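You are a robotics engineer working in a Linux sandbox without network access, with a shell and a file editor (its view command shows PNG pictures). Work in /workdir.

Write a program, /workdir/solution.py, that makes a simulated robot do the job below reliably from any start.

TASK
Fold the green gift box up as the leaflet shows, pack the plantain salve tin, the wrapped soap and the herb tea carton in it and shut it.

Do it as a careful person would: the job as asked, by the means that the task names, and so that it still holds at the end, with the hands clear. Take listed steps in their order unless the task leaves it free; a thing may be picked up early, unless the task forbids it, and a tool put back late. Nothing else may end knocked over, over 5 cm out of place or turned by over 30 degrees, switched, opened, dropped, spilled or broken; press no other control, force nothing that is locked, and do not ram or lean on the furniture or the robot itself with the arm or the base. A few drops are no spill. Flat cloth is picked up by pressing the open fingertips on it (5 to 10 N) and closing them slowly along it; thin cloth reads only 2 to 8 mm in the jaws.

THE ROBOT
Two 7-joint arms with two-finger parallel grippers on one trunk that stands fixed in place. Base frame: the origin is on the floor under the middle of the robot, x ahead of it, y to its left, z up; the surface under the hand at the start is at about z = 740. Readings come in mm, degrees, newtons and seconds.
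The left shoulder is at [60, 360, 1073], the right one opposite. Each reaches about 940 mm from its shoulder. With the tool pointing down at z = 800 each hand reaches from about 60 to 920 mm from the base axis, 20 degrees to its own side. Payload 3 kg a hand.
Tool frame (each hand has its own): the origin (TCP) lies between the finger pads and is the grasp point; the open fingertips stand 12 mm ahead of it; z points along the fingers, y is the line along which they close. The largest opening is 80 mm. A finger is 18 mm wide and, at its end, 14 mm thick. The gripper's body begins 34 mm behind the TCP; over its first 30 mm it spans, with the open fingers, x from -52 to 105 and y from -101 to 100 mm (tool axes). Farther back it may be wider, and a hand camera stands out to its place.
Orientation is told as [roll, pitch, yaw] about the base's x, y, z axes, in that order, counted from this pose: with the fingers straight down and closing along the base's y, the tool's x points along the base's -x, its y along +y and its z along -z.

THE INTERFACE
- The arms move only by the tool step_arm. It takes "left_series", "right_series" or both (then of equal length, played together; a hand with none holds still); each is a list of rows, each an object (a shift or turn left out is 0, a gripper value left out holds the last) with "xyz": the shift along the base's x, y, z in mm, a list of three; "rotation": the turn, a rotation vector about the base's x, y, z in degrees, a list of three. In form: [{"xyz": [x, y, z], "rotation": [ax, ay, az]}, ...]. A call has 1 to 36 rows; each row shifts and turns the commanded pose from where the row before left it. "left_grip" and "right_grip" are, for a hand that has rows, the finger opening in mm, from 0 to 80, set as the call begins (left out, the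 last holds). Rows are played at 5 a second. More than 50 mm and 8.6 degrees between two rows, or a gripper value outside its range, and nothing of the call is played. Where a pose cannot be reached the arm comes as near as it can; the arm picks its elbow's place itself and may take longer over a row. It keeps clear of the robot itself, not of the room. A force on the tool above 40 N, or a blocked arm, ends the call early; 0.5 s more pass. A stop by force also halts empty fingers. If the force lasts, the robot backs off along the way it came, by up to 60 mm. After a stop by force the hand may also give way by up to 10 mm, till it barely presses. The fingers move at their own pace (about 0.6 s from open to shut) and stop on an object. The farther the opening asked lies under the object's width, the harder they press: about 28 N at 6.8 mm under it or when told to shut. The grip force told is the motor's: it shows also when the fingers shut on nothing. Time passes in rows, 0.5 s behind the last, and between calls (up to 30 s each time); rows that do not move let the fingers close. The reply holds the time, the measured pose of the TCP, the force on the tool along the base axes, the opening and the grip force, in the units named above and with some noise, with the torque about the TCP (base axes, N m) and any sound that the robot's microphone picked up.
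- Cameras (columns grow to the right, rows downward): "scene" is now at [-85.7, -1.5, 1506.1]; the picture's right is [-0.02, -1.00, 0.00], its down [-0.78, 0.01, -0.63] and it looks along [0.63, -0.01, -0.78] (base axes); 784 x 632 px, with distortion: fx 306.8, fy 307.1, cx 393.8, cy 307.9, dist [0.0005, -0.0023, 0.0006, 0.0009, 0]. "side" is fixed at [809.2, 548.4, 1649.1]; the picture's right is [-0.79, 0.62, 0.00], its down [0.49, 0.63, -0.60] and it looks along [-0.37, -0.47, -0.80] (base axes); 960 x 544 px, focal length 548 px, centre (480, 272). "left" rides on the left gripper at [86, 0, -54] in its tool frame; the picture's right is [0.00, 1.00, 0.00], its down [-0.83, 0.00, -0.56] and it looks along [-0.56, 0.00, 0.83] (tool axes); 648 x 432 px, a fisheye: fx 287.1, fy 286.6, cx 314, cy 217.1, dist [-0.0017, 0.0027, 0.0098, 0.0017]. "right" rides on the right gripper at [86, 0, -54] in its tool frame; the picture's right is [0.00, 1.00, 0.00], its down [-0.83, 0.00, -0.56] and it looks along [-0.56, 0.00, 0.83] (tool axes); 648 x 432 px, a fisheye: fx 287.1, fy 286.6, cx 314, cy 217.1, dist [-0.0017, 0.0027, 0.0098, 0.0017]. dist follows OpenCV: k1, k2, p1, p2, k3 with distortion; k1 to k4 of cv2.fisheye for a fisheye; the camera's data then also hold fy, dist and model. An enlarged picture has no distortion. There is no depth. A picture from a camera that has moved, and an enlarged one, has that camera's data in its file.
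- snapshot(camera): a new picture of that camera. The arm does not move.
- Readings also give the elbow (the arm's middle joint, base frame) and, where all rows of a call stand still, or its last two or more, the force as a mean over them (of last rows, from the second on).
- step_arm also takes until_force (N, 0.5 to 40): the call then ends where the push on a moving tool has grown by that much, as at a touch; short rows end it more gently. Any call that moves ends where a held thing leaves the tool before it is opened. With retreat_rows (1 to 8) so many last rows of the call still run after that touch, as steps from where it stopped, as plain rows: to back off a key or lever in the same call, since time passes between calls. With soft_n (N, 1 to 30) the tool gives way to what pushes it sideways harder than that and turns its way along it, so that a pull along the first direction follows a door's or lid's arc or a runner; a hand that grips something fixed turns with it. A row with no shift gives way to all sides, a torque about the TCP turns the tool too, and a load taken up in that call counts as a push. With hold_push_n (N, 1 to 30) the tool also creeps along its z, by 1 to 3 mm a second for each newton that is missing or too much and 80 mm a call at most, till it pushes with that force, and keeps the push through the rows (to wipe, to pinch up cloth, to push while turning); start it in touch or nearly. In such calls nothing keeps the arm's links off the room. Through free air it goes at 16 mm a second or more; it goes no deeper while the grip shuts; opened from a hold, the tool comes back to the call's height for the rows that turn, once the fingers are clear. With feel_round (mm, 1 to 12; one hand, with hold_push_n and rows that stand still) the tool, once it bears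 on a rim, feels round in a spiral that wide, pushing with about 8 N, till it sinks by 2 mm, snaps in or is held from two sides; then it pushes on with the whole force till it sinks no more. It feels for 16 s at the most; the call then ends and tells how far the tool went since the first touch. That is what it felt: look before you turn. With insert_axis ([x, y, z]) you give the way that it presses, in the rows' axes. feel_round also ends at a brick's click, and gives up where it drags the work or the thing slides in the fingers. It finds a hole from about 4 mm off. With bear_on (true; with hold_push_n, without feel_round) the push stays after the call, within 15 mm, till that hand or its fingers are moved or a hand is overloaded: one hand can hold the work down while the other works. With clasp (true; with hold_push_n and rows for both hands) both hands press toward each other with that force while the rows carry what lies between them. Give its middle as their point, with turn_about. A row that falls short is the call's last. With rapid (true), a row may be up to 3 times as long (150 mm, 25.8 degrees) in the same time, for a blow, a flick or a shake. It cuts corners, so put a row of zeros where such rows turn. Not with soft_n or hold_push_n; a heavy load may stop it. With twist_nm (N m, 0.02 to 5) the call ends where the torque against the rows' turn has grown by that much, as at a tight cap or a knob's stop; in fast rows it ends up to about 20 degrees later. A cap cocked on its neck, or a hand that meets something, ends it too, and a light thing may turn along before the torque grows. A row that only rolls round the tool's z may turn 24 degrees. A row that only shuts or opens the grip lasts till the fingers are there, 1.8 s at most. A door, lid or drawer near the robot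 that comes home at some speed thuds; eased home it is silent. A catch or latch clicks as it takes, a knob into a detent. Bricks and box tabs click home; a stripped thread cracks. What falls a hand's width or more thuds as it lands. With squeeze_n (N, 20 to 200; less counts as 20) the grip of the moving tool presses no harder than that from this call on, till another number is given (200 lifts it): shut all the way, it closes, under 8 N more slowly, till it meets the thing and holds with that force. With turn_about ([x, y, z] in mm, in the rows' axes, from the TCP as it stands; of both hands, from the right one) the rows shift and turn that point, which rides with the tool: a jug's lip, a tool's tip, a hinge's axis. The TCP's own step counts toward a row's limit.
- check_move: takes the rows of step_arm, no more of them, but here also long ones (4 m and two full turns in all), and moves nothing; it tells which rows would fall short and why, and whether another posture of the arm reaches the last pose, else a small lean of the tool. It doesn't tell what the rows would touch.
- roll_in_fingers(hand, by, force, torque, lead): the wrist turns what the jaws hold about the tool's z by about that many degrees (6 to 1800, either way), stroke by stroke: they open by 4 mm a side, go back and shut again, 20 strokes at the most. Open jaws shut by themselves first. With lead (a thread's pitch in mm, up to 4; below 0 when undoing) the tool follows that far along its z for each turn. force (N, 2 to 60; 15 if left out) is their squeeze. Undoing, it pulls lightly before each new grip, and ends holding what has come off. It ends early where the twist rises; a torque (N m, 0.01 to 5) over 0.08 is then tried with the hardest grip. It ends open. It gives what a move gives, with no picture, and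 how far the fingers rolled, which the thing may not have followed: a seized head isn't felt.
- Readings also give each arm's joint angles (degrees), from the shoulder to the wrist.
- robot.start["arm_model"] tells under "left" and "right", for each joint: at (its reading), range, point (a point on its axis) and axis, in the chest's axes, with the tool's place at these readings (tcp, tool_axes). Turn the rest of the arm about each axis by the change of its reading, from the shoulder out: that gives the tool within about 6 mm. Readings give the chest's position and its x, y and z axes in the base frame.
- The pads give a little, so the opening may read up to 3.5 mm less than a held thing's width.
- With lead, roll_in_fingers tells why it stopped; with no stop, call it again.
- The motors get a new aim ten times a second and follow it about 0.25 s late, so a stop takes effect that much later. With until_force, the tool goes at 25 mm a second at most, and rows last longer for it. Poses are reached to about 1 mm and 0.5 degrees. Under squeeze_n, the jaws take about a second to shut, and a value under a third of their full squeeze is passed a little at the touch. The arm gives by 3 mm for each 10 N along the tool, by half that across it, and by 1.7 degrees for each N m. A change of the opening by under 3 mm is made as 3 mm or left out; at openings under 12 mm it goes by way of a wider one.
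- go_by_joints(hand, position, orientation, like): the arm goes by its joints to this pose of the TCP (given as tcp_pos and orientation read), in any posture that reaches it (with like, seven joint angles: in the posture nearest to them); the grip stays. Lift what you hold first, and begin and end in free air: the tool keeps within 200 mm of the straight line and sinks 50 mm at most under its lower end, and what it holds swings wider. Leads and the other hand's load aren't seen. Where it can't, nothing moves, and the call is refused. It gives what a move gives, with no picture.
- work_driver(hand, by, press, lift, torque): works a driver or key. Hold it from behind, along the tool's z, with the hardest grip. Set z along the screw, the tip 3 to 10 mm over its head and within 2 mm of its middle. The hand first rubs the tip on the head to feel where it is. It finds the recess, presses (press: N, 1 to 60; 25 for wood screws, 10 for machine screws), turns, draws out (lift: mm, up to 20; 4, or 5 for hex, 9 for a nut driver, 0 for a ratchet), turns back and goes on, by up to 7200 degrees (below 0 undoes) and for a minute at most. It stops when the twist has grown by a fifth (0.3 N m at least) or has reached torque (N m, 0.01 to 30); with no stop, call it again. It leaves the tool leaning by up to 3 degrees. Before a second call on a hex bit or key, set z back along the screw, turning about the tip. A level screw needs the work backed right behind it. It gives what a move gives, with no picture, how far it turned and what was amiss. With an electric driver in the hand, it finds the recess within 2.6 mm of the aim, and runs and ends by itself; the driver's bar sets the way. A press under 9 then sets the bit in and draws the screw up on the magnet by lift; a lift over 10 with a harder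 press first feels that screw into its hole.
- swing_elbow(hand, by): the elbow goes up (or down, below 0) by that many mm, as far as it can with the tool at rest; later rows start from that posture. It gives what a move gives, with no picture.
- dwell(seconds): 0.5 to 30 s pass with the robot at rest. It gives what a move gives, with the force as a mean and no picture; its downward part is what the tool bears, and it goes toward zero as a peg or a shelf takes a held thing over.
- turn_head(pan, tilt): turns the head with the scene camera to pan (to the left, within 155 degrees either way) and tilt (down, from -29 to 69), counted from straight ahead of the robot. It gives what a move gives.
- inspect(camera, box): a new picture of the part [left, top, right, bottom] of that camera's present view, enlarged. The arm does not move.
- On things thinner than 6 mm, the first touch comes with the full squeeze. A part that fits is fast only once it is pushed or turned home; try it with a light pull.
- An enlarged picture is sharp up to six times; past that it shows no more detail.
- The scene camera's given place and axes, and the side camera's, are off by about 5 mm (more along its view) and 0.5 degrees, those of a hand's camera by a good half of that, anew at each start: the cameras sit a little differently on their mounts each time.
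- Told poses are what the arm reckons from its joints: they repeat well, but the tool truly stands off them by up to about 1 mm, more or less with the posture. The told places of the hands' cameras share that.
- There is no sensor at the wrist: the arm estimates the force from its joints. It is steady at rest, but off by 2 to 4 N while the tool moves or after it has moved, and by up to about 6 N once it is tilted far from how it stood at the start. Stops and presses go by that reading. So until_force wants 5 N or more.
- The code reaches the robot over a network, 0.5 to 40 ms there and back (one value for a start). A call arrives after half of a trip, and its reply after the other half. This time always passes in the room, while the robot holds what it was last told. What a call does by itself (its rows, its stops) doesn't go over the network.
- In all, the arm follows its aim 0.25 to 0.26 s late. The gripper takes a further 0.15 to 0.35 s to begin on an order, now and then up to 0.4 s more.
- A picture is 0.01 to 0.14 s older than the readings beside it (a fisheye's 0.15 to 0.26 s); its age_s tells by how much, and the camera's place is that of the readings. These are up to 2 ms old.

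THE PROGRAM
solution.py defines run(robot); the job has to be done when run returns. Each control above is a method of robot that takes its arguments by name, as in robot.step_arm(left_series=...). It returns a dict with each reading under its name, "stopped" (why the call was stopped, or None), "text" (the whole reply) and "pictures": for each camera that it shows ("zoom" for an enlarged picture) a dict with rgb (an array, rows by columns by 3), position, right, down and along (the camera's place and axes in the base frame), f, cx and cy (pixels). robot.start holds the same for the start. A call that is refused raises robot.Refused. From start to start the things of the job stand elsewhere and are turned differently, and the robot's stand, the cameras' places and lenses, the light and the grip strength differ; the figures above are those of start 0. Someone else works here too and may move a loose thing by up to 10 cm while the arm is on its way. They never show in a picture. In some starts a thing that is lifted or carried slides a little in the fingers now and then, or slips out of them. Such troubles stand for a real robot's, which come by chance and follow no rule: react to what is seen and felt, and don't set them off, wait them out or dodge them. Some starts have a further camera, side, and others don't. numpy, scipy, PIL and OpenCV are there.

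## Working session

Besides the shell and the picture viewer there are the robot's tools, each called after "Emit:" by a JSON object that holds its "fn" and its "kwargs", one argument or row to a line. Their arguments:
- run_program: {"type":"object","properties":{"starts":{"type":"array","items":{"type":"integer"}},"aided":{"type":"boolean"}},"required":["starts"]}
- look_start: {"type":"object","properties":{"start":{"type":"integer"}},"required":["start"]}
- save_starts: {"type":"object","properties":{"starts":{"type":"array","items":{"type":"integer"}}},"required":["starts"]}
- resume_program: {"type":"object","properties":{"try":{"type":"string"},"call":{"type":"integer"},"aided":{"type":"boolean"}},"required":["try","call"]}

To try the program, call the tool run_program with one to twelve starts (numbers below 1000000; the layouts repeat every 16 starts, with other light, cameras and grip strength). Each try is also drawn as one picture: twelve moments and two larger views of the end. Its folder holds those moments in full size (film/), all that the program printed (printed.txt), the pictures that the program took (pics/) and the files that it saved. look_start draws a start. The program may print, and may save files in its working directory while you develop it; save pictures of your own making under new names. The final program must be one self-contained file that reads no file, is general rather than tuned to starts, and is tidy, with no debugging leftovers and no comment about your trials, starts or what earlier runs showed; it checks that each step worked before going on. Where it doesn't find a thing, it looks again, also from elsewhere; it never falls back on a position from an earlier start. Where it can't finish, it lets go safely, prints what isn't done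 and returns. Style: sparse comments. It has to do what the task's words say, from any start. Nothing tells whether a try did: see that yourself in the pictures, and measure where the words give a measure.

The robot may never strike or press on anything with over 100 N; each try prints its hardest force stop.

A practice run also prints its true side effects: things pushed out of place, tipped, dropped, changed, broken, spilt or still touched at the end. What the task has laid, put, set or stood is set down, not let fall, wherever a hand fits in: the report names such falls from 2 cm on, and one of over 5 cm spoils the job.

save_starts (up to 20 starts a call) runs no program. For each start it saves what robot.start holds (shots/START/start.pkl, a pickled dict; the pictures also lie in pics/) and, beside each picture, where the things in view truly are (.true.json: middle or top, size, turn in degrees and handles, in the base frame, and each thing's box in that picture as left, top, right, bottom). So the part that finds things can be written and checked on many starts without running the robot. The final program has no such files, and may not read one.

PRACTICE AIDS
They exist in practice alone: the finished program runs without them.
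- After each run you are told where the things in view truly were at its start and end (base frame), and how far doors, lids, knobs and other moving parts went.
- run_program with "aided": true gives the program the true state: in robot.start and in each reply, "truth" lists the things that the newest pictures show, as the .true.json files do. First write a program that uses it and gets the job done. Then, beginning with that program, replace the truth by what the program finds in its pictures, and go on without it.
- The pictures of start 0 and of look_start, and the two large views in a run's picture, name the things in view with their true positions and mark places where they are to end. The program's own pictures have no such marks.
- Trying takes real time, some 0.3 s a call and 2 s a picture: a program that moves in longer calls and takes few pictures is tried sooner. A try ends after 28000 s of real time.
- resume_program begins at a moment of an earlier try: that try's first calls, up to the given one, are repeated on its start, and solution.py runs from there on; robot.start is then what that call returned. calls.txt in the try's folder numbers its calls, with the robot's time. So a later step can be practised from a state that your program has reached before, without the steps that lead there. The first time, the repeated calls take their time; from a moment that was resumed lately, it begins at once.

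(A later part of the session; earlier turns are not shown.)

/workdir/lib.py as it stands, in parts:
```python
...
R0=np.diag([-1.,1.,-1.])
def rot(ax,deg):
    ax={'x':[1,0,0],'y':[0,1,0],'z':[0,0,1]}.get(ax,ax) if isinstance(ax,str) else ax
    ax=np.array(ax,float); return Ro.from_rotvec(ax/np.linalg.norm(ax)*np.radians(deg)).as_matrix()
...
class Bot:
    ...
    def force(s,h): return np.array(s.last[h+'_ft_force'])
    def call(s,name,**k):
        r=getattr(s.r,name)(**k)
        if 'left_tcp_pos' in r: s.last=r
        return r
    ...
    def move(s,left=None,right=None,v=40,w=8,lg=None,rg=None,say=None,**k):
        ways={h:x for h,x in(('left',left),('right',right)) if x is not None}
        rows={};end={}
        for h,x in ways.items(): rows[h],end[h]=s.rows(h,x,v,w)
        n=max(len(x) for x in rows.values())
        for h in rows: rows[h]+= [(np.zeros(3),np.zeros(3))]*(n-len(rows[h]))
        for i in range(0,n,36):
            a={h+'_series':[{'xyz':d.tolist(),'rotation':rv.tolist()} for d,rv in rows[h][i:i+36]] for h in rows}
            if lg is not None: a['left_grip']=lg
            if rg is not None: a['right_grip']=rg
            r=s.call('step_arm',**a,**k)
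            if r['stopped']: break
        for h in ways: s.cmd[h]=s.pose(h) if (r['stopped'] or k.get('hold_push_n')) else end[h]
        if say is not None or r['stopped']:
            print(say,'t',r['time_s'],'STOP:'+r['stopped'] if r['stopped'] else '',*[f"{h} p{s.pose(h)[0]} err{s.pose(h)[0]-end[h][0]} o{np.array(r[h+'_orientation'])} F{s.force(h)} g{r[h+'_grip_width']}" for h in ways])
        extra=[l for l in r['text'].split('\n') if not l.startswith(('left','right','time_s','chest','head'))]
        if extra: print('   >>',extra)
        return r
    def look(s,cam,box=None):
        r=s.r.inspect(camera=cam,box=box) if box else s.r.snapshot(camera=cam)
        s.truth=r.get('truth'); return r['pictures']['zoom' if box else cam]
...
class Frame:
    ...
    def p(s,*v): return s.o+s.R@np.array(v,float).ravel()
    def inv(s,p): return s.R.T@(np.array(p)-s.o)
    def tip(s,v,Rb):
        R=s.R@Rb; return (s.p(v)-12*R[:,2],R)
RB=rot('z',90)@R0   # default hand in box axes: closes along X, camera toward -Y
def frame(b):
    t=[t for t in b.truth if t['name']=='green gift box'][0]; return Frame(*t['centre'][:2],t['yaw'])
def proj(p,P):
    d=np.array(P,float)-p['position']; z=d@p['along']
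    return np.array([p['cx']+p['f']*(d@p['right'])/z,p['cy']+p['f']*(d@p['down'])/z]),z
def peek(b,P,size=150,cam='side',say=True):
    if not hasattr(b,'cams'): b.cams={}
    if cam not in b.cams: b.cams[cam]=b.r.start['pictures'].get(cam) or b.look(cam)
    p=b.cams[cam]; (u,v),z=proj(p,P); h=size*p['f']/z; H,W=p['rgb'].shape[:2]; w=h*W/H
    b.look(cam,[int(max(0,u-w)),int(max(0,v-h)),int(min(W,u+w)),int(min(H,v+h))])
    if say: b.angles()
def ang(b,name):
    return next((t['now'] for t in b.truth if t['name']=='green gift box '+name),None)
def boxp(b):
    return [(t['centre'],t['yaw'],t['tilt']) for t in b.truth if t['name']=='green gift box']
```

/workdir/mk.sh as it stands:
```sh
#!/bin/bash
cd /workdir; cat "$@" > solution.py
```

Emit:
{"fn": "run_program", "kwargs": {
  "starts": [15],
  "aided": true
}}

```text
start 15: the program ran to its end; ended at 82 s after 37 calls; force stops 0; side effects: gift is still touched; picture: runs/012_start15/film.png
truly, at the start (base frame, mm): green gift box middle [611.0, -10.0, 741.0], turned -89.0 degrees; plantain salve tin middle [721.0, 208.0, 749.0], turned -94.0 degrees; green gift box inside top [615.0, -10.0, 743.0], turned -89.0 degrees; wrapped soap middle [591.0, 286.0, 749.0], turned 25.0 degrees; herb tea carton middle [736.0, -393.0, 749.0], turned -177.0 degrees; green gift box right front ear middle [534.0, -125.0, 741.0], turned to -0.0 degrees (shut 90.0, open 0.0); green gift box right wall top middle [614.0, -164.0, 741.0], turned to 0.0 degrees (shut 90.0, open 0.0); green gift box right outer wall middle [613.0, -132.0, 741.0], turned to -0.0 degrees (shut 90.0, open 0.0); green gift box right inner wall middle [615.0, -195.0, 741.0], turned to 0.0 degrees (shut 90.0, open 0.0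); green gift box front wall middle [530.0, -12.0, 741.0], turned to -0.0 degrees (shut 90.0, open 0.0); green gift box left inner wall middle [607.0, 175.0, 741.0], turned to 0.0 degrees (shut 90.0, open 0.0); green gift box left front ear middle [529.0, 101.0, 741.0], turned to -0.0 degrees (shut 90.0, open 0.0); green gift box right back ear middle [693.0, -122.0, 741.0], turned to 0.0 degrees (shut 90.0, open 0.0); green gift box left wall top middle [608.0, 143.0, 741.0], turned to 0.0 degrees (shut 90.0, open 0.0); green gift box left outer wall middle [608.0, 112.0, 741.0], turned to -0.0 degrees (shut 90.0, open 0.0); green gift box back wall middle [692.0, -9.0, 741.0], turned to -0.0 degrees (shut 90.0, open 0.0)
truly, at the end (base frame, mm): green gift box middle [588.0, -9.0, 741.0], turned -74.0 degrees; plantain salve tin middle [721.0, 208.0, 749.0], turned -94.0 degrees; green gift box inside top [592.0, -8.0, 743.0], turned -74.0 degrees; wrapped soap middle [591.0, 286.0, 749.0], turned 25.0 degrees; herb tea carton middle [736.0, -393.0, 749.0], turned -177.0 degrees; green gift box front wall middle [514.0, -31.0, 756.0], turned to 30.2 degrees (shut 90.0, open 0.0); green gift box left outer wall middle [554.0, 108.0, 742.0], turned to 0.2 degrees (shut 90.0, open 0.0); green gift box right front ear middle [547.0, -139.0, 755.0], turned to 0.0 degrees (shut 90.0, open 0.0); green gift box back wall middle [666.0, 13.0, 741.0], turned to 0.0 degrees (shut 90.0, open 0.0); green gift box left back ear middle [633.0, 121.0, 742.0], turned to 0.2 degrees (shut 90.0, open 0.0); green gift box left wall top middle [545.0, 138.0, 742.0], turned to -0.0 degrees (shut 90.0, open 0.0); green gift box left front ear middle [483.0, 78.0, 755.0], turned to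 -1.1 degrees (shut 90.0, open 0.0); green gift box left inner wall middle [536.0, 168.0, 742.0], turned to -0.0 degrees (shut 90.0, open 0.0); green gift box right outer wall middle [622.0, -126.0, 742.0], turned to 0.0 degrees (shut 90.0, open 0.0); green gift box lid middle [742.0, 35.0, 741.0], turned to -0.0 degrees (shut 90.0, open 0.0); green gift box left lid wing middle [714.0, 134.0, 742.0], turned to 0.1 degrees (shut 90.0, open 0.0)
truly, parts that move: green gift box right front ear turns from 90 (shut) to 0 (open) degrees: -0 at the start, -0 to -0 on the way, 0 at the end; green gift box right wall top turns from 90 (shut) to 0 (open) degrees: 0 at the start, 0 to 0 on the way, -0 at the end; green gift box right outer wall turns from 90 (shut) to 0 (open) degrees: -0 at the start, -0 to -0 on the way, 0 at the end; green gift box right inner wall turns from 90 (shut) to 0 (open) degrees: 0 at the start, 0 to 0 on the way, -0 at the end; green gift box front wall turns from 90 (shut) to 0 (open) degrees: -0 at the start, -0 to 61.6 on the way, 30.2 at the end; green gift box left inner wall turns from 90 (shut) to 0 (open) degrees: 0 at the start, 0 to 0 on the way, -0 at the end; green gift box left front ear turns from 90 (shut) to 0 (open) degrees: -0 at the start, -9.1 to -0 on the way, -1.1 at the end; green gift box right back ear turns from 90 (shut) to 0 (open) degrees: 0 at the start, 0 to 0 on the way, 0 at the end
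drag t 10.0  left p[583.1  38.1 758.1] err[2.9 1.2 4.6] o[-0.2 37.9 91. ] F[2.7 0.  6.8] g28.9
x 0.0 ([574.0, -11.0, 741.0], 0) [ 2.  -1.  -2.1]
10 17.4 ([574.0, -11.0, 741.0], 0) [ 0.6  0.1 -8.6]
20 24.7 ([574.0, -11.0, 741.0], 0) [ 0.8  0.3 -9.2]
30 33.1 ([574.0, -11.0, 741.0], 0) [ 0.7  0.6 -9.6]
45 44.7 ([574.0, -11.0, 741.0], 0) [-1.   0.6 -7.4]
free 20.4 ([574.0, -11.0, 741.0], 0) [ 2.5  0.2 -0.9]
60 53.7 ([578.0, -12.0, 741.0], 0) [-3.7 -1.5 -7.3]
90 61.6 ([589.0, -9.0, 741.0], 0) [-4.3 -3.8 -7.3]
free 30.2 ([588.0, -9.0, 741.0], 0) [ 2.  -0.6 -1.3]
110 30.2 ([588.0, -9.0, 741.0], 0) [ 1.2 -0.8 -2.6]
free 30.2 ([588.0, -9.0, 741.0], 0) [ 2.7 -0.5 -1.4]
later 30.2 ([588.0, -9.0, 741.0], 0) [ 2.8 -0.5 -1.2]
125 30.2 ([588.0, -9.0, 741.0], 0) [ 0.8 -0.8 -3. ]
free 30.2 ([588.0, -9.0, 741.0], 0) [ 3.7 -1.3 -2.3]
140 30.2 ([588.0, -9.0, 741.0], 0) [ 1.6 -0.8 -3.1]
free 30.2 ([588.0, -9.0, 741.0], 0) [ 3.  -0.5 -1.9]
```

```bash
cd /workdir; cat > exp.py <<'E'
def run(robot):
    b=Bot(robot); b.truth=robot.start['truth']; F=frame(b)
    RL=rot('y',-38)@rot('z',90)@RB
    RP=rot('x',50)@RB
    def pad(y,z,R=RP):   # upper tip corner
        return F.tip(np.array([25,y,z])+R@[7.5,0,1.5],R)
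    def st(n):
        peek(b,F.p(20,-50,20),90,'side',False); print(n,ang(b,'front wall'),boxp(b),b.force('right')); return ang(b,'front wall')
    RL=rot('x',-15)@rot('z',180)@RB
    b.move(left=[F.tip([-100,30,200],rot('z',90)@RB),F.tip([10,40,100],RL)],right=[pad(-220,100)],lg=80,rg=0,say='l')
    b.move(left=[F.tip([10,40,15],RL)])
    b.move(left=[F.tip([10,40,1],RL)]*2,v=4)
    b.move(left=[F.tip([10,-5,1],RL)]*2,v=8,say='drag')
    b.move(left=[F.tip([10,-5,-5],RL)]*2,v=4,say='hold')
    st('x'); F=frame(b)
    def arc(a):
        s,c=np.sin(np.radians(a)),np.cos(np.radians(a)); r=47
        return pad(-52.4-r*c-1.5*s,1.5+r*s-1.5*c)
    b.move(right=[pad(-140,-20),arc(-25)]); a0=-25
    for a,back in ((70,1),(90,1),(110,1),(125,1),(140,1)):
        b.move(right=[arc(x) for x in np.arange(a0,a+.1,5)]+[arc(a)]*3,v=6); a0=a; st(a)
        if a==110:
            b.call('dwell',seconds=20); st('later')
        if back:
            a0=max(-5,a-70); b.move(right=[arc(x) for x in np.arange(a,a0-.1,-5)]+[arc(a0)]*3,v=6); st('free')
        if a==90:
            b.call('dwell',seconds=20); st('later')
E
./mk.sh lib.py exp.py
```

```text
(no output)
```

Emit:
{"fn": "run_program", "kwargs": {
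  "starts": [15],
  "aided": true
}}

```text
start 15: the program ran to its end; ended at 83 s after 31 calls; force stops 0; side effects: none; picture: runs/013_start15/film.png
truly, at the start (base frame, mm): green gift box middle [611.0, -10.0, 741.0], turned -89.0 degrees; plantain salve tin middle [721.0, 208.0, 749.0], turned -94.0 degrees; green gift box inside top [615.0, -10.0, 743.0], turned -89.0 degrees; wrapped soap middle [591.0, 286.0, 749.0], turned 25.0 degrees; herb tea carton middle [736.0, -393.0, 749.0], turned -177.0 degrees; green gift box right front ear middle [534.0, -125.0, 741.0], turned to -0.0 degrees (shut 90.0, open 0.0); green gift box right wall top middle [614.0, -164.0, 741.0], turned to 0.0 degrees (shut 90.0, open 0.0); green gift box right outer wall middle [613.0, -132.0, 741.0], turned to -0.0 degrees (shut 90.0, open 0.0); green gift box right inner wall middle [615.0, -195.0, 741.0], turned to 0.0 degrees (shut 90.0, open 0.0); green gift box front wall middle [530.0, -12.0, 741.0], turned to -0.0 degrees (shut 90.0, open 0.0); green gift box left inner wall middle [607.0, 175.0, 741.0], turned to 0.0 degrees (shut 90.0, open 0.0); green gift box left front ear middle [529.0, 101.0, 741.0], turned to -0.0 degrees (shut 90.0, open 0.0); green gift box right back ear middle [693.0, -122.0, 741.0], turned to 0.0 degrees (shut 90.0, open 0.0); green gift box left wall top middle [608.0, 143.0, 741.0], turned to 0.0 degrees (shut 90.0, open 0.0); green gift box left outer wall middle [608.0, 112.0, 741.0], turned to -0.0 degrees (shut 90.0, open 0.0); green gift box back wall middle [692.0, -9.0, 741.0], turned to -0.0 degrees (shut 90.0, open 0.0)
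truly, at the end (base frame, mm): green gift box middle [611.0, -10.0, 741.0], turned -89.0 degrees; plantain salve tin middle [721.0, 208.0, 749.0], turned -94.0 degrees; green gift box inside top [615.0, -10.0, 743.0], turned -89.0 degrees; wrapped soap middle [591.0, 286.0, 749.0], turned 25.0 degrees; herb tea carton middle [736.0, -393.0, 749.0], turned -177.0 degrees; green gift box left outer wall middle [608.0, 112.0, 741.0], turned to -0.0 degrees (shut 90.0, open 0.0); green gift box left front ear middle [529.0, 101.0, 741.0], turned to -0.0 degrees (shut 90.0, open 0.0); green gift box front wall middle [530.0, -12.0, 741.0], turned to -0.0 degrees (shut 90.0, open 0.0); green gift box left wall top middle [608.0, 143.0, 741.0], turned to 0.0 degrees (shut 90.0, open 0.0); green gift box left back ear middle [688.0, 104.0, 741.0], turned to 0.0 degrees (shut 90.0, open 0.0); green gift box back wall middle [692.0, -9.0, 741.0], turned to -0.0 degrees (shut 90.0, open 0.0); green gift box left inner wall middle [607.0, 175.0, 741.0], turned to 0.0 degrees (shut 90.0, open 0.0); green gift box left lid wing middle [770.0, 96.0, 741.0], turned to 0.0 degrees (shut 90.0, open 0.0); green gift box lid middle [771.0, -7.0, 741.0], turned to -0.0 degrees (shut 90.0, open 0.0); green gift box right outer wall middle [613.0, -132.0, 741.0], turned to -0.0 degrees (shut 90.0, open 0.0); green gift box right front ear middle [534.0, -125.0, 741.0], turned to -0.0 degrees (shut 90.0, open 0.0)
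truly, parts that move: green gift box right front ear turns from 90 (shut) to 0 (open) degrees: -0 at the start, -0 to -0 on the way, -0 at the end; green gift box right wall top turns from 90 (shut) to 0 (open) degrees: 0 at the start, 0 to 0 on the way, 0 at the end; green gift box right outer wall turns from 90 (shut) to 0 (open) degrees: -0 at the start, -0 to -0 on the way, -0 at the end; green gift box right inner wall turns from 90 (shut) to 0 (open) degrees: 0 at the start, 0 to 0 on the way, 0 at the end; green gift box front wall turns from 90 (shut) to 0 (open) degrees: -0 at the start, -0 to -0 on the way, -0 at the end; green gift box left inner wall turns from 90 (shut) to 0 (open) degrees: 0 at the start, 0 to 0 on the way, 0 at the end; green gift box left front ear turns from 90 (shut) to 0 (open) degrees: -0 at the start, -0 to -0 on the way, -0 at the end; green gift box right back ear turns from 90 (shut) to 0 (open) degrees: 0 at the start, 0 to 0 on the way, 0 at the end
l t 5.2  left p[645.6  48.9 914.9] err[-8.7 68.1 63.3] o[  2.8  -5.4 123.7] F[ 0.1 -0.5  0.4] g79.9 right p[378.1 -39.8 840.5] err[-0.5 -0.7 -0.5] o[ -0.1 -50.    1.1] F[ 2.5 -0.7 -3.5] g0.0
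drag t 9.8  left p[600.6  49.  816.5] err[-8.7 69.  63.9] o[  2.9  -5.4 123.7] F[-0.1  0.7  0.2] g79.9
hold t 10.9  left p[600.4  49.  810.1] err[-8.9 69.  63.5] o[  2.9  -5.4 123.7] F[-0.9  0.5  0.4] g79.9
x -0.0 [([611.0, -10.0, 741.0], -89.0, 0)] [ 2.7 -0.8 -3.2]
70 -0.0 [([611.0, -10.0, 741.0], -89.0, 0)] [ 2.   0.5 -4.8]
free -0.0 [([611.0, -10.0, 741.0], -89.0, 0)] [ 2.9 -0.9 -3. ]
90 -0.0 [([611.0, -10.0, 741.0], -89.0, 0)] [ 1.  -0.8 -4.4]
free -0.0 [([611.0, -10.0, 741.0], -89.0, 0)] [ 2.7 -1.  -1.7]
later -0.0 [([611.0, -10.0, 741.0], -89.0, 0)] [ 2.7 -1.  -1.5]
110 -0.0 [([611.0, -10.0, 741.0], -89.0, 0)] [ 1.1 -1.2 -2.7]
later -0.0 [([611.0, -10.0, 741.0], -89.0, 0)] [ 1.1 -1.2 -2.4]
free -0.0 [([611.0, -10.0, 741.0], -89.0, 0)] [ 3.8 -1.2 -2.7]
125 -0.0 [([611.0, -10.0, 741.0], -89.0, 0)] [ 2.4 -0.9 -2.6]
free -0.0 [([611.0, -10.0, 741.0], -89.0, 0)] [ 2.  -1.1 -2.6]
140 -0.0 [([611.0, -10.0, 741.0], -89.0, 0)] [ 2.  -1.1 -2.6]
free -0.0 [([611.0, -10.0, 741.0], -89.0, 0)] [ 1.8 -1.2 -2.5]
```

```bash
cd /workdir; grep -n '>>' runs/013_start15/printed.txt | head -3
sed -i "s/if not l.startswith(('left','right','time_s','chest','head'))/if not l.startswith(('left_','right_','left joints','right joints','time_s','chest','head'))/" lib.py
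python3 - <<'E'
s=open('/workdir/lib.py').read()
s=s.replace("if (r['stopped'] or k.get('hold_push_n'))","if (r['stopped'] or k.get('hold_push_n') or h+' hand out of reach' in r['text'])")
s=s.replace("        if extra: print('   >>',extra)","        if extra: print('   >>',[e[:300] for e in extra])\n        if 'out of reach' in r['text'] and getattr(s,'strict',True): raise SystemExit")
open('/workdir/lib.py','w').write(s)
E
cat > kin.py <<'E'
import numpy as np, pickle
from scipy.spatial.transform import Rotation as Ro
from lib import *
AM=pickle.load(open('/workdir/shots/0/start.pkl','rb'))['arm_model']
CH=np.array([0,0,1073.])
def rodr(a,t):
    K=np.array([[0,-a[2],a[1]],[a[2],0,-a[0]],[-a[1],a[0],0]]); return np.eye(3)+np.sin(t)*K+(1-np.cos(t))*K@K
class Arm:
    def __init__(s,h):
        m=AM[h]; s.at=np.array(m['at']); s.lim=np.array(m['range']); s.P=np.array(m['point'])+CH
        s.A=np.array(m['axis']); s.A/=np.linalg.norm(s.A,axis=1)[:,None]; s.tcp=np.array(m['tcp'])+CH; s.T=np.array(m['tool_axes']).T
    def fk(s,q):
        R=np.eye(3); t=np.zeros(3); P=[];A=[]
        for i in range(7):
            P.append(R@s.P[i]+t); A.append(R@s.A[i])
            Q=rodr(s.A[i],np.radians(q[i]-s.at[i])); t=R@(s.P[i]-Q@s.P[i])+t; R=R@Q
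        return R@s.tcp+t,R@s.T,np.array(P),np.array(A)
    def ik(s,p,R,q,it=60,margin=2):
        q=np.array(q,float)
        for k in range(it):
            x,X,P,A=s.fk(q); e=np.r_[(p-x)/300,Ro.from_matrix(R@X.T).as_rotvec()]
            if np.linalg.norm(e)<1e-4: break
            J=np.r_[np.cross(A,x-P).T/300,A.T]
            u=(q-s.lim.mean(1))/(np.ptp(s.lim,axis=1)/2); W=np.diag(1/(1+8*u**8))
            Ji=W@J.T@np.linalg.inv(J@W@J.T+1e-3*np.eye(6))
            dq=Ji@e+(np.eye(7)-Ji@J)@(-.05*u**7)*(k<3)
            dq*=min(1,.3/np.abs(dq).max()); q=np.clip(q+np.degrees(dq),s.lim[:,0]+margin,s.lim[:,1]-margin)
        return q,np.linalg.norm(e)*300
    def track(s,way,q=None):
        q=s.at if q is None else q; p,R=s.fk(q)[:2]; worst=0
        for p1,R1 in way:
            rv=Ro.from_matrix(R1@R.T).as_rotvec(); n=int(max(np.linalg.norm(p1-p)/40,np.linalg.norm(rv)/.14))+1
            for i in range(1,n+1):
                q,e=s.ik(p+(p1-p)*i/n,Ro.from_rotvec(rv*i/n).as_matrix()@R,q); worst=max(worst,e)
            p,R=p1,R1
        return q,worst
ARM={h:Arm(h) for h in('left','right')}
if __name__=='__main__':
    F=Frame(611,-10,-89)
    print(ARM['left'].track([F.tip([-120,0,3],rot('y',-30)@rot('z',90)@RB)]),[9.3, 39.5, 12.6, 115.2, 54.5, 25.2, 59.5])
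    print(ARM['right'].track([F.tip([50,-125,0],RB)]),[27.6, 31.7, 6.0, 130.5, -9.9, 18.1, 40.9])
    print(ARM['left'].track([F.tip([-100,30,200],rot('z',90)@RB),F.tip([10,40,100],rot('x',-15)@rot('z',180)@RB)]))
    print(ARM['left'].fk([9.3, 39.5, 12.6, 115.2, 54.5, 25.2, 59.5]))
    for h in ARM:
        for yaw in (-180,-135,-90,0,90,135,180):
            print(h,yaw,ARM[h].track([(np.array([480,0,800.]),rot('z',yaw/2)@R0),(np.array([480,0,760.]),rot('z',yaw)@R0)]))
E
python3 kin.py
```

```text
(array([  8.4,  40.3,  13.5, 115. ,  53.6,  24.5,  59.9]), np.float64(0.0035659952530557974)) [9.3, 39.5, 12.6, 115.2, 54.5, 25.2, 59.5]
(array([ 28.3,  31.8,   5.3, 130.4,  -9. ,  18.2,  40.4]), np.float64(0.005422012568703315)) [27.6, 31.7, 6.0, 130.5, -9.9, 18.1, 40.9]
(array([ 71.1,  89.3, -89.2,  68.5,  90. , 104.2, 117. ]), np.float64(349.2520622470539))
(array([609.2, 115.9, 758.4]), array([[ 0. , -1. ,  0. ],
       [-0.9, -0. , -0.5],
       [ 0.5, -0. , -0.9]]), array([[  60. ,  360. , 1073. ],
       [  60. ,  360. , 1073. ],
       [ 258.3,  327.5, 1316.8],
       [ 316.8,  299.7, 1265.6],
       [ 531.8,  179.9,  959.6],
       [ 531.8,  179.9,  959.6],
       [ 608.1,  166.1,  844.8]]), array([[ 0. ,  0. , -1. ],
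       [ 0.2,  1. ,  0. ],
       [-0.6,  0.1, -0.8],
       [ 0.3,  0.9, -0.1],
       [-0.4,  0.3,  0.9],
       [-0.5,  0.7, -0.4],
       [-0. ,  0.5,  0.9]]))
left -180 (array([   9.5,   38.6,   28. ,  122. ,  -38.2,   28.2, -113.3]), np.float64(0.004280533845624755))
left -135 (array([ 14. ,  37.1,  23.7, 122.5, -32.9,  26.6, -71.7]), np.float64(0.011500038852284228))
left -90 (array([ 18.5,  35.9,  19.5, 123. , -27.4,  25.2, -30.4]), np.float64(0.011738992408305306))
left 0 (array([ 28.1,  34.2,  10.9, 123.8, -15.7,  23.2,  51.6]), np.float64(0.012977562878292104))
left 90 (array([ 69.1,  37.7, -25.5, 122.3,  35.1,  27.2, 106.5]), np.float64(0.024894329983724154))
left 135 (array([110.1,  80.9, -72.1, 117.5,  90. ,  70. , 117. ]), np.float64(63.08361807507197))
left 180 (array([110. ,  80.3, -71.8, 117.8,  90. ,  69.4, 117. ]), np.float64(296.99508885279084))
right -180 (array([110. ,  80.3, -71.8, 117.8,  90. ,  69.4, 117. ]), np.float64(296.9458230226264))
right -135 (array([110.1,  80.8, -72.1, 117.5,  90. ,  70. , 117. ]), np.float64(63.04920846083127))
right -90 (array([ 71.3,  38.4, -27.6, 122. ,  37.7,  28. , 104.8]), np.float64(0.023738436983296595))
right 0 (array([ 32.5,  33.8,   7.1, 124.1, -10.3,  22.7,  47.8]), np.float64(0.005246829329442825))
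right 90 (array([ 18.5,  35.9,  19.5, 123. , -27.4,  25.2, -30.4]), np.float64(0.005338632230478775))
right 135 (array([ 11.9,  37.7,  25.6, 122.3, -35.3,  27.3, -70.1]), np.float64(0.006040262888861817))
right 180 (array([   5.6,   40.1,   31.7,  121.5,  -42.7,   29.9, -110.4]), np.float64(0.003082145484085127))
```

```bash
cd /workdir
sed -i "s/F.tip(\[-100,30,200\],rot('z',90)@RB)/F.tip([-100,30,200],rot('z',-90)@RB)/" exp.py; ./mk.sh lib.py exp.py
```

```text
(no output)
```

Emit:
{"fn": "run_program", "kwargs": {
  "starts": [15],
  "aided": true
}}

```text
start 15: the program ran to its end; ended at 100 s after 31 calls; force stops 0; side effects: gift is still touched; gift front is still touched; picture: runs/014_start15/film.png
truly, at the start (base frame, mm): green gift box middle [611.0, -10.0, 741.0], turned -89.0 degrees; plantain salve tin middle [721.0, 208.0, 749.0], turned -94.0 degrees; green gift box inside top [615.0, -10.0, 743.0], turned -89.0 degrees; wrapped soap middle [591.0, 286.0, 749.0], turned 25.0 degrees; herb tea carton middle [736.0, -393.0, 749.0], turned -177.0 degrees; green gift box right front ear middle [534.0, -125.0, 741.0], turned to -0.0 degrees (shut 90.0, open 0.0); green gift box right wall top middle [614.0, -164.0, 741.0], turned to 0.0 degrees (shut 90.0, open 0.0); green gift box right outer wall middle [613.0, -132.0, 741.0], turned to -0.0 degrees (shut 90.0, open 0.0); green gift box right inner wall middle [615.0, -195.0, 741.0], turned to 0.0 degrees (shut 90.0, open 0.0); green gift box front wall middle [530.0, -12.0, 741.0], turned to -0.0 degrees (shut 90.0, open 0.0); green gift box left inner wall middle [607.0, 175.0, 741.0], turned to 0.0 degrees (shut 90.0, open 0.0); green gift box left front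 ear middle [529.0, 101.0, 741.0], turned to -0.0 degrees (shut 90.0, open 0.0); green gift box right back ear middle [693.0, -122.0, 741.0], turned to 0.0 degrees (shut 90.0, open 0.0); green gift box left wall top middle [608.0, 143.0, 741.0], turned to 0.0 degrees (shut 90.0, open 0.0); green gift box left outer wall middle [608.0, 112.0, 741.0], turned to -0.0 degrees (shut 90.0, open 0.0); green gift box back wall middle [692.0, -9.0, 741.0], turned to -0.0 degrees (shut 90.0, open 0.0)
truly, at the end (base frame, mm): green gift box middle [585.0, -13.0, 753.0], turned -89.0 degrees; plantain salve tin middle [721.0, 208.0, 749.0], turned -94.0 degrees; green gift box inside top [590.0, -12.0, 754.0], turned -89.0 degrees; wrapped soap middle [591.0, 286.0, 749.0], turned 25.0 degrees; herb tea carton middle [736.0, -393.0, 749.0], turned -177.0 degrees; green gift box front wall middle [514.0, -14.0, 785.0], turned to 30.1 degrees (shut 90.0, open 0.0); green gift box back wall middle [665.0, -11.0, 742.0], turned to 13.5 degrees (shut 90.0, open 0.0); green gift box right front ear middle [517.0, -127.0, 784.0], turned to 0.2 degrees (shut 90.0, open 0.0); green gift box right back ear middle [666.0, -123.0, 742.0], turned to 0.1 degrees (shut 90.0, open 0.0); green gift box right outer wall middle [589.0, -134.0, 755.0], turned to 2.9 degrees (shut 90.0, open 0.0); green gift box lid middle [744.0, -9.0, 742.0], turned to 0.0 degrees (shut 90.0, open 0.0); green gift box left back ear middle [661.0, 102.0, 742.0], turned to 0.1 degrees (shut 90.0, open 0.0); green gift box left outer wall middle [583.0, 109.0, 755.0], turned to 2.9 degrees (shut 90.0, open 0.0); green gift box left front ear middle [512.0, 99.0, 784.0], turned to 0.0 degrees (shut 90.0, open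 0.0); green gift box right wall top middle [590.0, -166.0, 756.0], turned to -0.0 degrees (shut 90.0, open 0.0); green gift box right lid wing middle [747.0, -111.0, 742.0], turned to 0.0 degrees (shut 90.0, open 0.0)
truly, parts that move: green gift box right front ear turns from 90 (shut) to 0 (open) degrees: -0 at the start, -0 to 0.2 on the way, 0.2 at the end; green gift box right wall top turns from 90 (shut) to 0 (open) degrees: 0 at the start, 0 to 0 on the way, -0 at the end; green gift box right outer wall turns from 90 (shut) to 0 (open) degrees: -0 at the start, -0 to 4.1 on the way, 2.9 at the end; green gift box right inner wall turns from 90 (shut) to 0 (open) degrees: 0 at the start, 0 to 0 on the way, 0 at the end; green gift box front wall turns from 90 (shut) to 0 (open) degrees: -0 at the start, -0 to 35.8 on the way, 30.1 at the end; green gift box left inner wall turns from 90 (shut) to 0 (open) degrees: 0 at the start, 0 to 0 on the way, 0 at the end; green gift box left front ear turns from 90 (shut) to 0 (open) degrees: -0 at the start, -0 to -0 on the way, 0 at the end; green gift box right back ear turns from 90 (shut) to 0 (open) degrees: 0 at the start, 0 to 0.1 on the way, 0.1 at the end
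l t 6.4  left p[654.9 -19.1 851. ] err[ 0.6  0.1 -0.6] o[   0.2  -15.  -179.2] F[-1.8 -0.3  1.4] g79.9 right p[378.  -39.9 840.6] err[-0.6 -0.8 -0.4] o[ -0.3 -49.9   1.2] F[ 2.5 -1.2 -2.9] g0.0
drag t 11.1  left p[612.6 -19.5 757.2] err[3.3 0.5 4.6] o[   0.   -14.6 -179. ] F[0.  2.1 9.8] g79.9
hold t 12.2  left p[612.6 -19.5 756.9] err[ 3.3  0.5 10.3] o[   0.   -14.6 -179. ] F[-5.6  5.1 21.1] g79.9
x 0.0 [([580.0, -11.0, 741.0], -89.0, 0)] [ 2.6 -1.4 -2.9]
70 29.4 [([584.0, -12.0, 753.0], -89.0, 13)] [-2.3 -1.1 -8.7]
free 12.8 [([582.0, -12.0, 741.0], -89.0, 0)] [ 2.3 -0.9 -1.8]
90 35.8 [([585.0, -12.0, 757.0], -89.0, 18)] [ -9.1  -1.2 -10.7]
free 22.5 [([582.0, -12.0, 742.0], -89.0, 0)] [ 2.9 -1.2 -3.8]
later 22.6 [([582.0, -12.0, 742.0], -89.0, 0)] [ 2.6 -1.1 -3.7]
110 27.2 [([587.0, -12.0, 763.0], -89.0, 24)] [-11.6  -2.2 -10.5]
later 27.2 [([588.0, -12.0, 763.0], -89.0, 24)] [-10.9  -2.3 -10.8]
free 27.6 [([583.0, -13.0, 745.0], -89.0, 4)] [ 2.3 -0.8 -3.4]
125 27.6 [([589.0, -13.0, 764.0], -89.0, 25)] [-16.4  -2.2  -6.1]
free 28.1 [([584.0, -13.0, 750.0], -89.0, 9)] [ 3.   0.5 -4.4]
140 30.9 [([590.0, -12.0, 764.0], -88.0, 25)] [-15.6   0.   -5.9]
free 30.1 [([585.0, -13.0, 753.0], -89.0, 13)] [ 0.2 -0.5 -5.1]
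```

```bash
cd /workdir; sed -i "s/\[10,40,/[10,-2,/g; s/\[10,-5,1\]/[10,-50,1]/; s/\[10,-5,-5\]/[10,-50,-9]/; s/rot('x',-15)/rot('x',-25)/" exp.py; sed -i "s/\[10,-2,/[10,5,/g; s/\[10,-50,/[10,-45,/g" exp.py; ./mk.sh lib.py exp.py; python3 -c "import matplotlib" ; which gcc cc g++
```

```text
Traceback (most recent call last):
  File "<string>", line 1, in <module>
    import matplotlib
ModuleNotFoundError: No module named 'matplotlib'
which: no gcc in (/usr/local/sbin:/usr/local/bin:/usr/sbin:/usr/bin:/sbin:/bin)
which: no cc in (/usr/local/sbin:/usr/local/bin:/usr/sbin:/usr/bin:/sbin:/bin)
which: no g++ in (/usr/local/sbin:/usr/local/bin:/usr/sbin:/usr/bin:/sbin:/bin)
```

Emit:
{"fn": "run_program", "kwargs": {
  "starts": [15],
  "aided": true
}}

```text
start 15: the program ran to its end; ended at 100 s after 31 calls; force stops 0; side effects: gift is still touched; picture: runs/015_start15/film.png
truly, at the start (base frame, mm): green gift box middle [611.0, -10.0, 741.0], turned -89.0 degrees; plantain salve tin middle [721.0, 208.0, 749.0], turned -94.0 degrees; green gift box inside top [615.0, -10.0, 743.0], turned -89.0 degrees; wrapped soap middle [591.0, 286.0, 749.0], turned 25.0 degrees; herb tea carton middle [736.0, -393.0, 749.0], turned -177.0 degrees; green gift box right front ear middle [534.0, -125.0, 741.0], turned to -0.0 degrees (shut 90.0, open 0.0); green gift box right wall top middle [614.0, -164.0, 741.0], turned to 0.0 degrees (shut 90.0, open 0.0); green gift box right outer wall middle [613.0, -132.0, 741.0], turned to -0.0 degrees (shut 90.0, open 0.0); green gift box right inner wall middle [615.0, -195.0, 741.0], turned to 0.0 degrees (shut 90.0, open 0.0); green gift box front wall middle [530.0, -12.0, 741.0], turned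 to -0.0 degrees (shut 90.0, open 0.0); green gift box left inner wall middle [607.0, 175.0, 741.0], turned to 0.0 degrees (shut 90.0, open 0.0); green gift box left front ear middle [529.0, 101.0, 741.0], turned to -0.0 degrees (shut 90.0, open 0.0); green gift box right back ear middle [693.0, -122.0, 741.0], turned to 0.0 degrees (shut 90.0, open 0.0); green gift box left wall top middle [608.0, 143.0, 741.0], turned to 0.0 degrees (shut 90.0, open 0.0); green gift box left outer wall middle [608.0, 112.0, 741.0], turned to -0.0 degrees (shut 90.0, open 0.0); green gift box back wall middle [692.0, -9.0, 741.0], turned to -0.0 degrees (shut 90.0, open 0.0)
truly, at the end (base frame, mm): green gift box middle [573.0, -12.0, 741.0], turned -89.0 degrees; plantain salve tin middle [721.0, 208.0, 749.0], turned -94.0 degrees; green gift box inside top [577.0, -12.0, 743.0], turned -89.0 degrees; wrapped soap middle [591.0, 286.0, 749.0], turned 25.0 degrees; herb tea carton middle [736.0, -393.0, 749.0], turned -177.0 degrees; green gift box front wall middle [513.0, -13.0, 769.0], turned to 75.9 degrees (shut 90.0, open 0.0); green gift box back wall middle [654.0, -11.0, 741.0], turned to 0.0 degrees (shut 90.0, open 0.0); green gift box right front ear middle [515.0, -126.0, 768.0], turned to -1.0 degrees (shut 90.0, open 0.0); green gift box right outer wall middle [575.0, -134.0, 742.0], turned to 0.0 degrees (shut 90.0, open 0.0); green gift box right back ear middle [654.0, -124.0, 742.0], turned to 0.0 degrees (shut 90.0, open 0.0); green gift box left outer wall middle [571.0, 110.0, 742.0], turned to 0.0 degrees (shut 90.0, open 0.0); green gift box left front ear middle [511.0, 100.0, 768.0], turned to -1.0 degrees (shut 90.0, open 0.0); green gift box right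 wall top middle [576.0, -166.0, 742.0], turned to -0.0 degrees (shut 90.0, open 0.0); green gift box left back ear middle [651.0, 102.0, 742.0], turned to 0.0 degrees (shut 90.0, open 0.0); green gift box lid middle [733.0, -9.0, 741.0], turned to -0.0 degrees (shut 90.0, open 0.0); green gift box left wall top middle [570.0, 142.0, 742.0], turned to -0.0 degrees (shut 90.0, open 0.0)
truly, parts that move: green gift box right front ear turns from 90 (shut) to 0 (open) degrees: -0 at the start, -8.3 to -0 on the way, -1 at the end; green gift box right wall top turns from 90 (shut) to 0 (open) degrees: 0 at the start, 0 to 0 on the way, -0 at the end; green gift box right outer wall turns from 90 (shut) to 0 (open) degrees: -0 at the start, -0 to -0 on the way, 0 at the end; green gift box right inner wall turns from 90 (shut) to 0 (open) degrees: 0 at the start, 0 to 0 on the way, 0 at the end; green gift box front wall turns from 90 (shut) to 0 (open) degrees: -0 at the start, -0 to 139 on the way, 75.9 at the end; green gift box left inner wall turns from 90 (shut) to 0 (open) degrees: 0 at the start, 0 to 0 on the way, 0 at the end; green gift box left front ear turns from 90 (shut) to 0 (open) degrees: -0 at the start, -8.3 to -0 on the way, -1 at the end; green gift box right back ear turns from 90 (shut) to 0 (open) degrees: 0 at the start, 0 to 0 on the way, 0 at the end
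l t 6.4  left p[622.1 -19.6 851.6] err[0.9 0.2 0.7] o[  -0.1  -25.2 -179.2] F[-1.3  0.6  1.6] g79.9 right p[378.  -39.3 840.7] err[-0.6 -0.2 -0.3] o[  0.  -50.    1.1] F[ 2.5 -1.1 -3.2] g0.0
drag t 11.1  left p[576.2 -21.5 757.8] err[ 4.9 -0.8  5.9] o[   0.   -24.7 -178.9] F[ 3.4 -0.2 10.5] g79.9
hold t 12.4  left p[576.2 -21.6 757.5] err[ 4.9 -0.9 15.6] o[   0.   -24.6 -178.9] F[-5.3  5.1 32. ] g79.9
x 0.0 [([572.0, -12.0, 741.0], -89.0, 0)] [ 2.6 -1.2 -3.1]
70 70.1 [([572.0, -12.0, 741.0], -89.0, 0)] [-2.8 -1.2 -5.3]
free 34.3 [([572.0, -12.0, 741.0], -89.0, 0)] [ 2.1 -0.3 -2.6]
90 89.9 [([572.0, -12.0, 741.0], -89.0, 0)] [-2.5 -0.9 -4. ]
free 45.3 [([572.0, -12.0, 741.0], -89.0, 0)] [ 3.4 -0.1 -1.8]
later 45.3 [([573.0, -12.0, 741.0], -89.0, 0)] [ 3.3 -0.2 -1.6]
110 109.4 [([573.0, -12.0, 741.0], -89.0, 0)] [-3.7 -0.8 -2.6]
later 109.5 [([573.0, -12.0, 741.0], -89.0, 0)] [-3.  -0.5 -2.6]
free 64.3 [([573.0, -12.0, 741.0], -89.0, 0)] [ 3.3 -0.8 -2. ]
125 124.3 [([573.0, -12.0, 741.0], -89.0, 0)] [-1.4 -0.6 -0.3]
free 68.8 [([573.0, -12.0, 741.0], -89.0, 0)] [ 3.7  0.2 -2.1]
140 139.0 [([573.0, -12.0, 741.0], -89.0, 0)] [-5.9 -0.6  6.3]
free 75.9 [([573.0, -12.0, 741.0], -89.0, 0)] [ 3.4 -0.8 -2.6]
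```

```bash
cd /workdir; tail -4 runs/015_start15/calls.txt
cat > exp.py <<'E'
def run(robot):
    b=Bot(robot); F=Frame(573,-12,-89); b.cams={'side':b.look('side')}
    RP=rot('x',50)@RB
    def pad(y,z,R=RP):   # upper tip corner
        return F.tip(np.array([25,y,z])+R@[7.5,0,1.5],R)
    def st(n):
        peek(b,F.p(20,-50,20),90,'side',False); print(n,ang(b,'front wall'),b.force('right'),round(time.time()-t0)); return ang(b,'front wall')
    t0=time.time()
    def arc(a):
        s,c=np.sin(np.radians(a)),np.cos(np.radians(a)); r=47
        return pad(-52.4-r*c-1.5*s,1.5+r*s-1.5*c)
    a0=70; st('0')
    for a,T in ((130,0),(130,0),(130,10),(130,30),(130,60),(145,0),(145,30)):
        b.move(right=[arc(x) for x in np.arange(a0,a+.1,5)]+[arc(a)]*3,v=6)
        while T>0: b.call('dwell',seconds=min(T,30)); T-=30
        st(a)
        b.move(right=[arc(x) for x in np.arange(a,a0-.1,-5)]+[arc(a0)]*3,v=6); st('free')
    b.call('dwell',seconds=30); st('later')
    r=ang(b,'front wall')
    for a in (r+3,r+6,r+10,r+15,r+25):
        b.move(right=[arc(a)]*4,v=6); st(a)
E
./mk.sh lib.py exp.py
```

```text
28 96.3 s step_arm
29 96.3 s inspect
30 100.5 s step_arm
31 100.5 s inspect
```

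Emit:
{"fn": "resume_program", "kwargs": {
  "try": "015_start15",
  "call": 30,
  "aided": true
}}

```text
start 15: the program ran to its end; ended at 326 s after 47 calls; force stops 0; side effects: gift is still touched; gift front is still touched; picture: runs/016_start15/film.png
truly, at the start (base frame, mm): green gift box middle [611.0, -10.0, 741.0], turned -89.0 degrees; plantain salve tin middle [721.0, 208.0, 749.0], turned -94.0 degrees; green gift box inside top [615.0, -10.0, 743.0], turned -89.0 degrees; wrapped soap middle [591.0, 286.0, 749.0], turned 25.0 degrees; herb tea carton middle [736.0, -393.0, 749.0], turned -177.0 degrees; green gift box right front ear middle [534.0, -125.0, 741.0], turned to -0.0 degrees (shut 90.0, open 0.0); green gift box right wall top middle [614.0, -164.0, 741.0], turned to 0.0 degrees (shut 90.0, open 0.0); green gift box right outer wall middle [613.0, -132.0, 741.0], turned to -0.0 degrees (shut 90.0, open 0.0); green gift box right inner wall middle [615.0, -195.0, 741.0], turned to 0.0 degrees (shut 90.0, open 0.0); green gift box front wall middle [530.0, -12.0, 741.0], turned to -0.0 degrees (shut 90.0, open 0.0); green gift box left inner wall middle [607.0, 175.0, 741.0], turned to 0.0 degrees (shut 90.0, open 0.0); green gift box left front ear middle [529.0, 101.0, 741.0], turned to -0.0 degrees (shut 90.0, open 0.0); green gift box right back ear middle [693.0, -122.0, 741.0], turned to 0.0 degrees (shut 90.0, open 0.0); green gift box left wall top middle [608.0, 143.0, 741.0], turned to 0.0 degrees (shut 90.0, open 0.0); green gift box left outer wall middle [608.0, 112.0, 741.0], turned to -0.0 degrees (shut 90.0, open 0.0); green gift box back wall middle [692.0, -9.0, 741.0], turned to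 -0.0 degrees (shut 90.0, open 0.0)
truly, at the end (base frame, mm): green gift box middle [574.0, -13.0, 741.0], turned -89.0 degrees; plantain salve tin middle [721.0, 208.0, 749.0], turned -94.0 degrees; green gift box inside top [578.0, -13.0, 743.0], turned -89.0 degrees; wrapped soap middle [591.0, 286.0, 749.0], turned 25.0 degrees; herb tea carton middle [736.0, -393.0, 749.0], turned -177.0 degrees; green gift box front wall middle [533.0, -13.0, 767.0], turned to 114.0 degrees (shut 90.0, open 0.0); green gift box back wall middle [655.0, -11.0, 741.0], turned to 0.0 degrees (shut 90.0, open 0.0); green gift box right front ear middle [530.0, -126.0, 768.0], turned to -13.6 degrees (shut 90.0, open 0.0); green gift box right outer wall middle [576.0, -135.0, 741.0], turned to 0.0 degrees (shut 90.0, open 0.0); green gift box right back ear middle [656.0, -124.0, 742.0], turned to 0.0 degrees (shut 90.0, open 0.0); green gift box left front ear middle [525.0, 99.0, 768.0], turned to -13.6 degrees (shut 90.0, open 0.0); green gift box left outer wall middle [572.0, 109.0, 741.0], turned to 0.0 degrees (shut 90.0, open 0.0); green gift box right wall top middle [577.0, -167.0, 741.0], turned to -0.0 degrees (shut 90.0, open 0.0); green gift box left back ear middle [651.0, 102.0, 742.0], turned to 0.0 degrees (shut 90.0, open 0.0); green gift box lid middle [734.0, -10.0, 741.0], turned to -0.0 degrees (shut 90.0, open 0.0); green gift box left wall top middle [571.0, 141.0, 741.0], turned to -0.0 degrees (shut 90.0, open 0.0)
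truly, parts that move: green gift box right front ear turns from 90 (shut) to 0 (open) degrees: -0 at the start, -27.9 to -0 on the way, -13.6 at the end; green gift box right wall top turns from 90 (shut) to 0 (open) degrees: 0 at the start, 0 to 0 on the way, -0 at the end; green gift box right outer wall turns from 90 (shut) to 0 (open) degrees: -0 at the start, -0 to -0 on the way, 0 at the end; green gift box right inner wall turns from 90 (shut) to 0 (open) degrees: 0 at the start, 0 to 0 on the way, 0 at the end; green gift box front wall turns from 90 (shut) to 0 (open) degrees: -0 at the start, -0 to 146.5 on the way, 114 at the end; green gift box left inner wall turns from 90 (shut) to 0 (open) degrees: 0 at the start, 0 to 0 on the way, 0 at the end; green gift box left front ear turns from 90 (shut) to 0 (open) degrees: -0 at the start, -27.9 to -0 on the way, -13.6 at the end; green gift box right back ear turns from 90 (shut) to 0 (open) degrees: 0 at the start, 0 to 0 on the way, 0 at the end
0 75.9 [ 3.4 -0.8 -2.6] 1
130 131.8 [-2.5 -1.  -0.4] 7
free 75.9 [ 2.6 -1.7 -2.8] 12
130 130.9 [-3.7 -1.5 -1.9] 19
free 75.9 [ 4.5 -0.8 -2.9] 24
130 131.2 [-2.3 -1.2 -0.4] 43
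free 75.9 [ 2.8 -0.8 -2.1] 48
130 131.6 [-3.4 -1.1  0.5] 91
free 75.9 [ 4.   0.  -2.6] 97
130 130.5 [-1.9 -1.1 -0.7] 183
free 75.9 [ 2.8 -0.6 -2.4] 190
145 143.9 [-10.9  -3.   10. ] 198
free 80.6 [ 3.4  0.3 -2.6] 205
145 146.5 [-8.5 -3.3  6.1] 255
free 87.5 [ 3.6 -1.1 -4.4] 262
later 87.5 [ 3.8 -1.2 -4.4] 299
90.5 91.8 [ 0.7 -0.5 -4.1] 302
93.5 95.0 [ 1.4 -0.5 -4. ] 305
97.5 99.0 [ 1.2 -0.7 -3.4] 308
102.5 104.2 [ 1.7 -1.  -3.6] 311
112.5 114.0 [ 0.6 -0.3 -2.1] 314
```

```bash
cd /workdir
cat > ortho.py <<'E'
import cv2,json,glob,numpy as np
from lib import *
def load(f):
    p=json.load(open(f[:-4]+'.json')); p={k:np.array(v) if isinstance(v,list) else v for k,v in p.items()}; p['rgb']=cv2.imread(f)[:,:,::-1].copy(); return p
if __name__=='__main__':
    F=Frame(611,-10,-88.8); S=5
    xs=np.arange(-10,225,1/S); ys=np.arange(270,-120,-1/S)
    X,Y=np.meshgrid(xs,ys); P=np.stack([X,Y,X*0+3],-1)@F.R.T+F.o
    out=np.zeros(X.shape+(3,),np.uint8)
    for f in sorted(glob.glob('keep/00*_zoom.png')):
        p=load(f); d=P-p['position']; z=d@p['along']; u=(p['cx']+p['f']*(d@p['right'])/z).astype('f4'); v=(p['cy']+p['f']*(d@p['down'])/z).astype('f4')
        H,W=p['rgb'].shape[:2]; ok=(u>2)&(v>2)&(u<W-3)&(v<H-3); print(f,p['f'],W,H)
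        out[ok]=cv2.remap(p['rgb'],u,v,cv2.INTER_CUBIC)[ok]
    out=np.clip(out*1.5,0,255).astype('u1')
    for x in range(0,230,10):
        cv2.line(out,((x+10)*S,0),((x+10)*S,5000),(255,255,255) if x%50==0 else (120,120,160),1); cv2.putText(out,str(x),((x+10)*S+2,12),0,.4,(255,255,255))
    for y in range(-110,270,10):
        cv2.line(out,(0,(270-y)*S),(5000,(270-y)*S),(255,255,255) if y%50==0 else (120,120,160),1); cv2.putText(out,str(y),(2,(270-y)*S-2),0,.4,(255,255,255))
    cv2.imwrite('v/o.png',out[:,:,::-1])
E
python3 ortho.py
```

```text
keep/003_zoom.png 297.2 648 648
keep/004_zoom.png 590.6 648 648
keep/005_zoom.png 582.1 648 648
keep/006_zoom.png 549.2 648 648
keep/007_zoom.png 649.6 648 648
```

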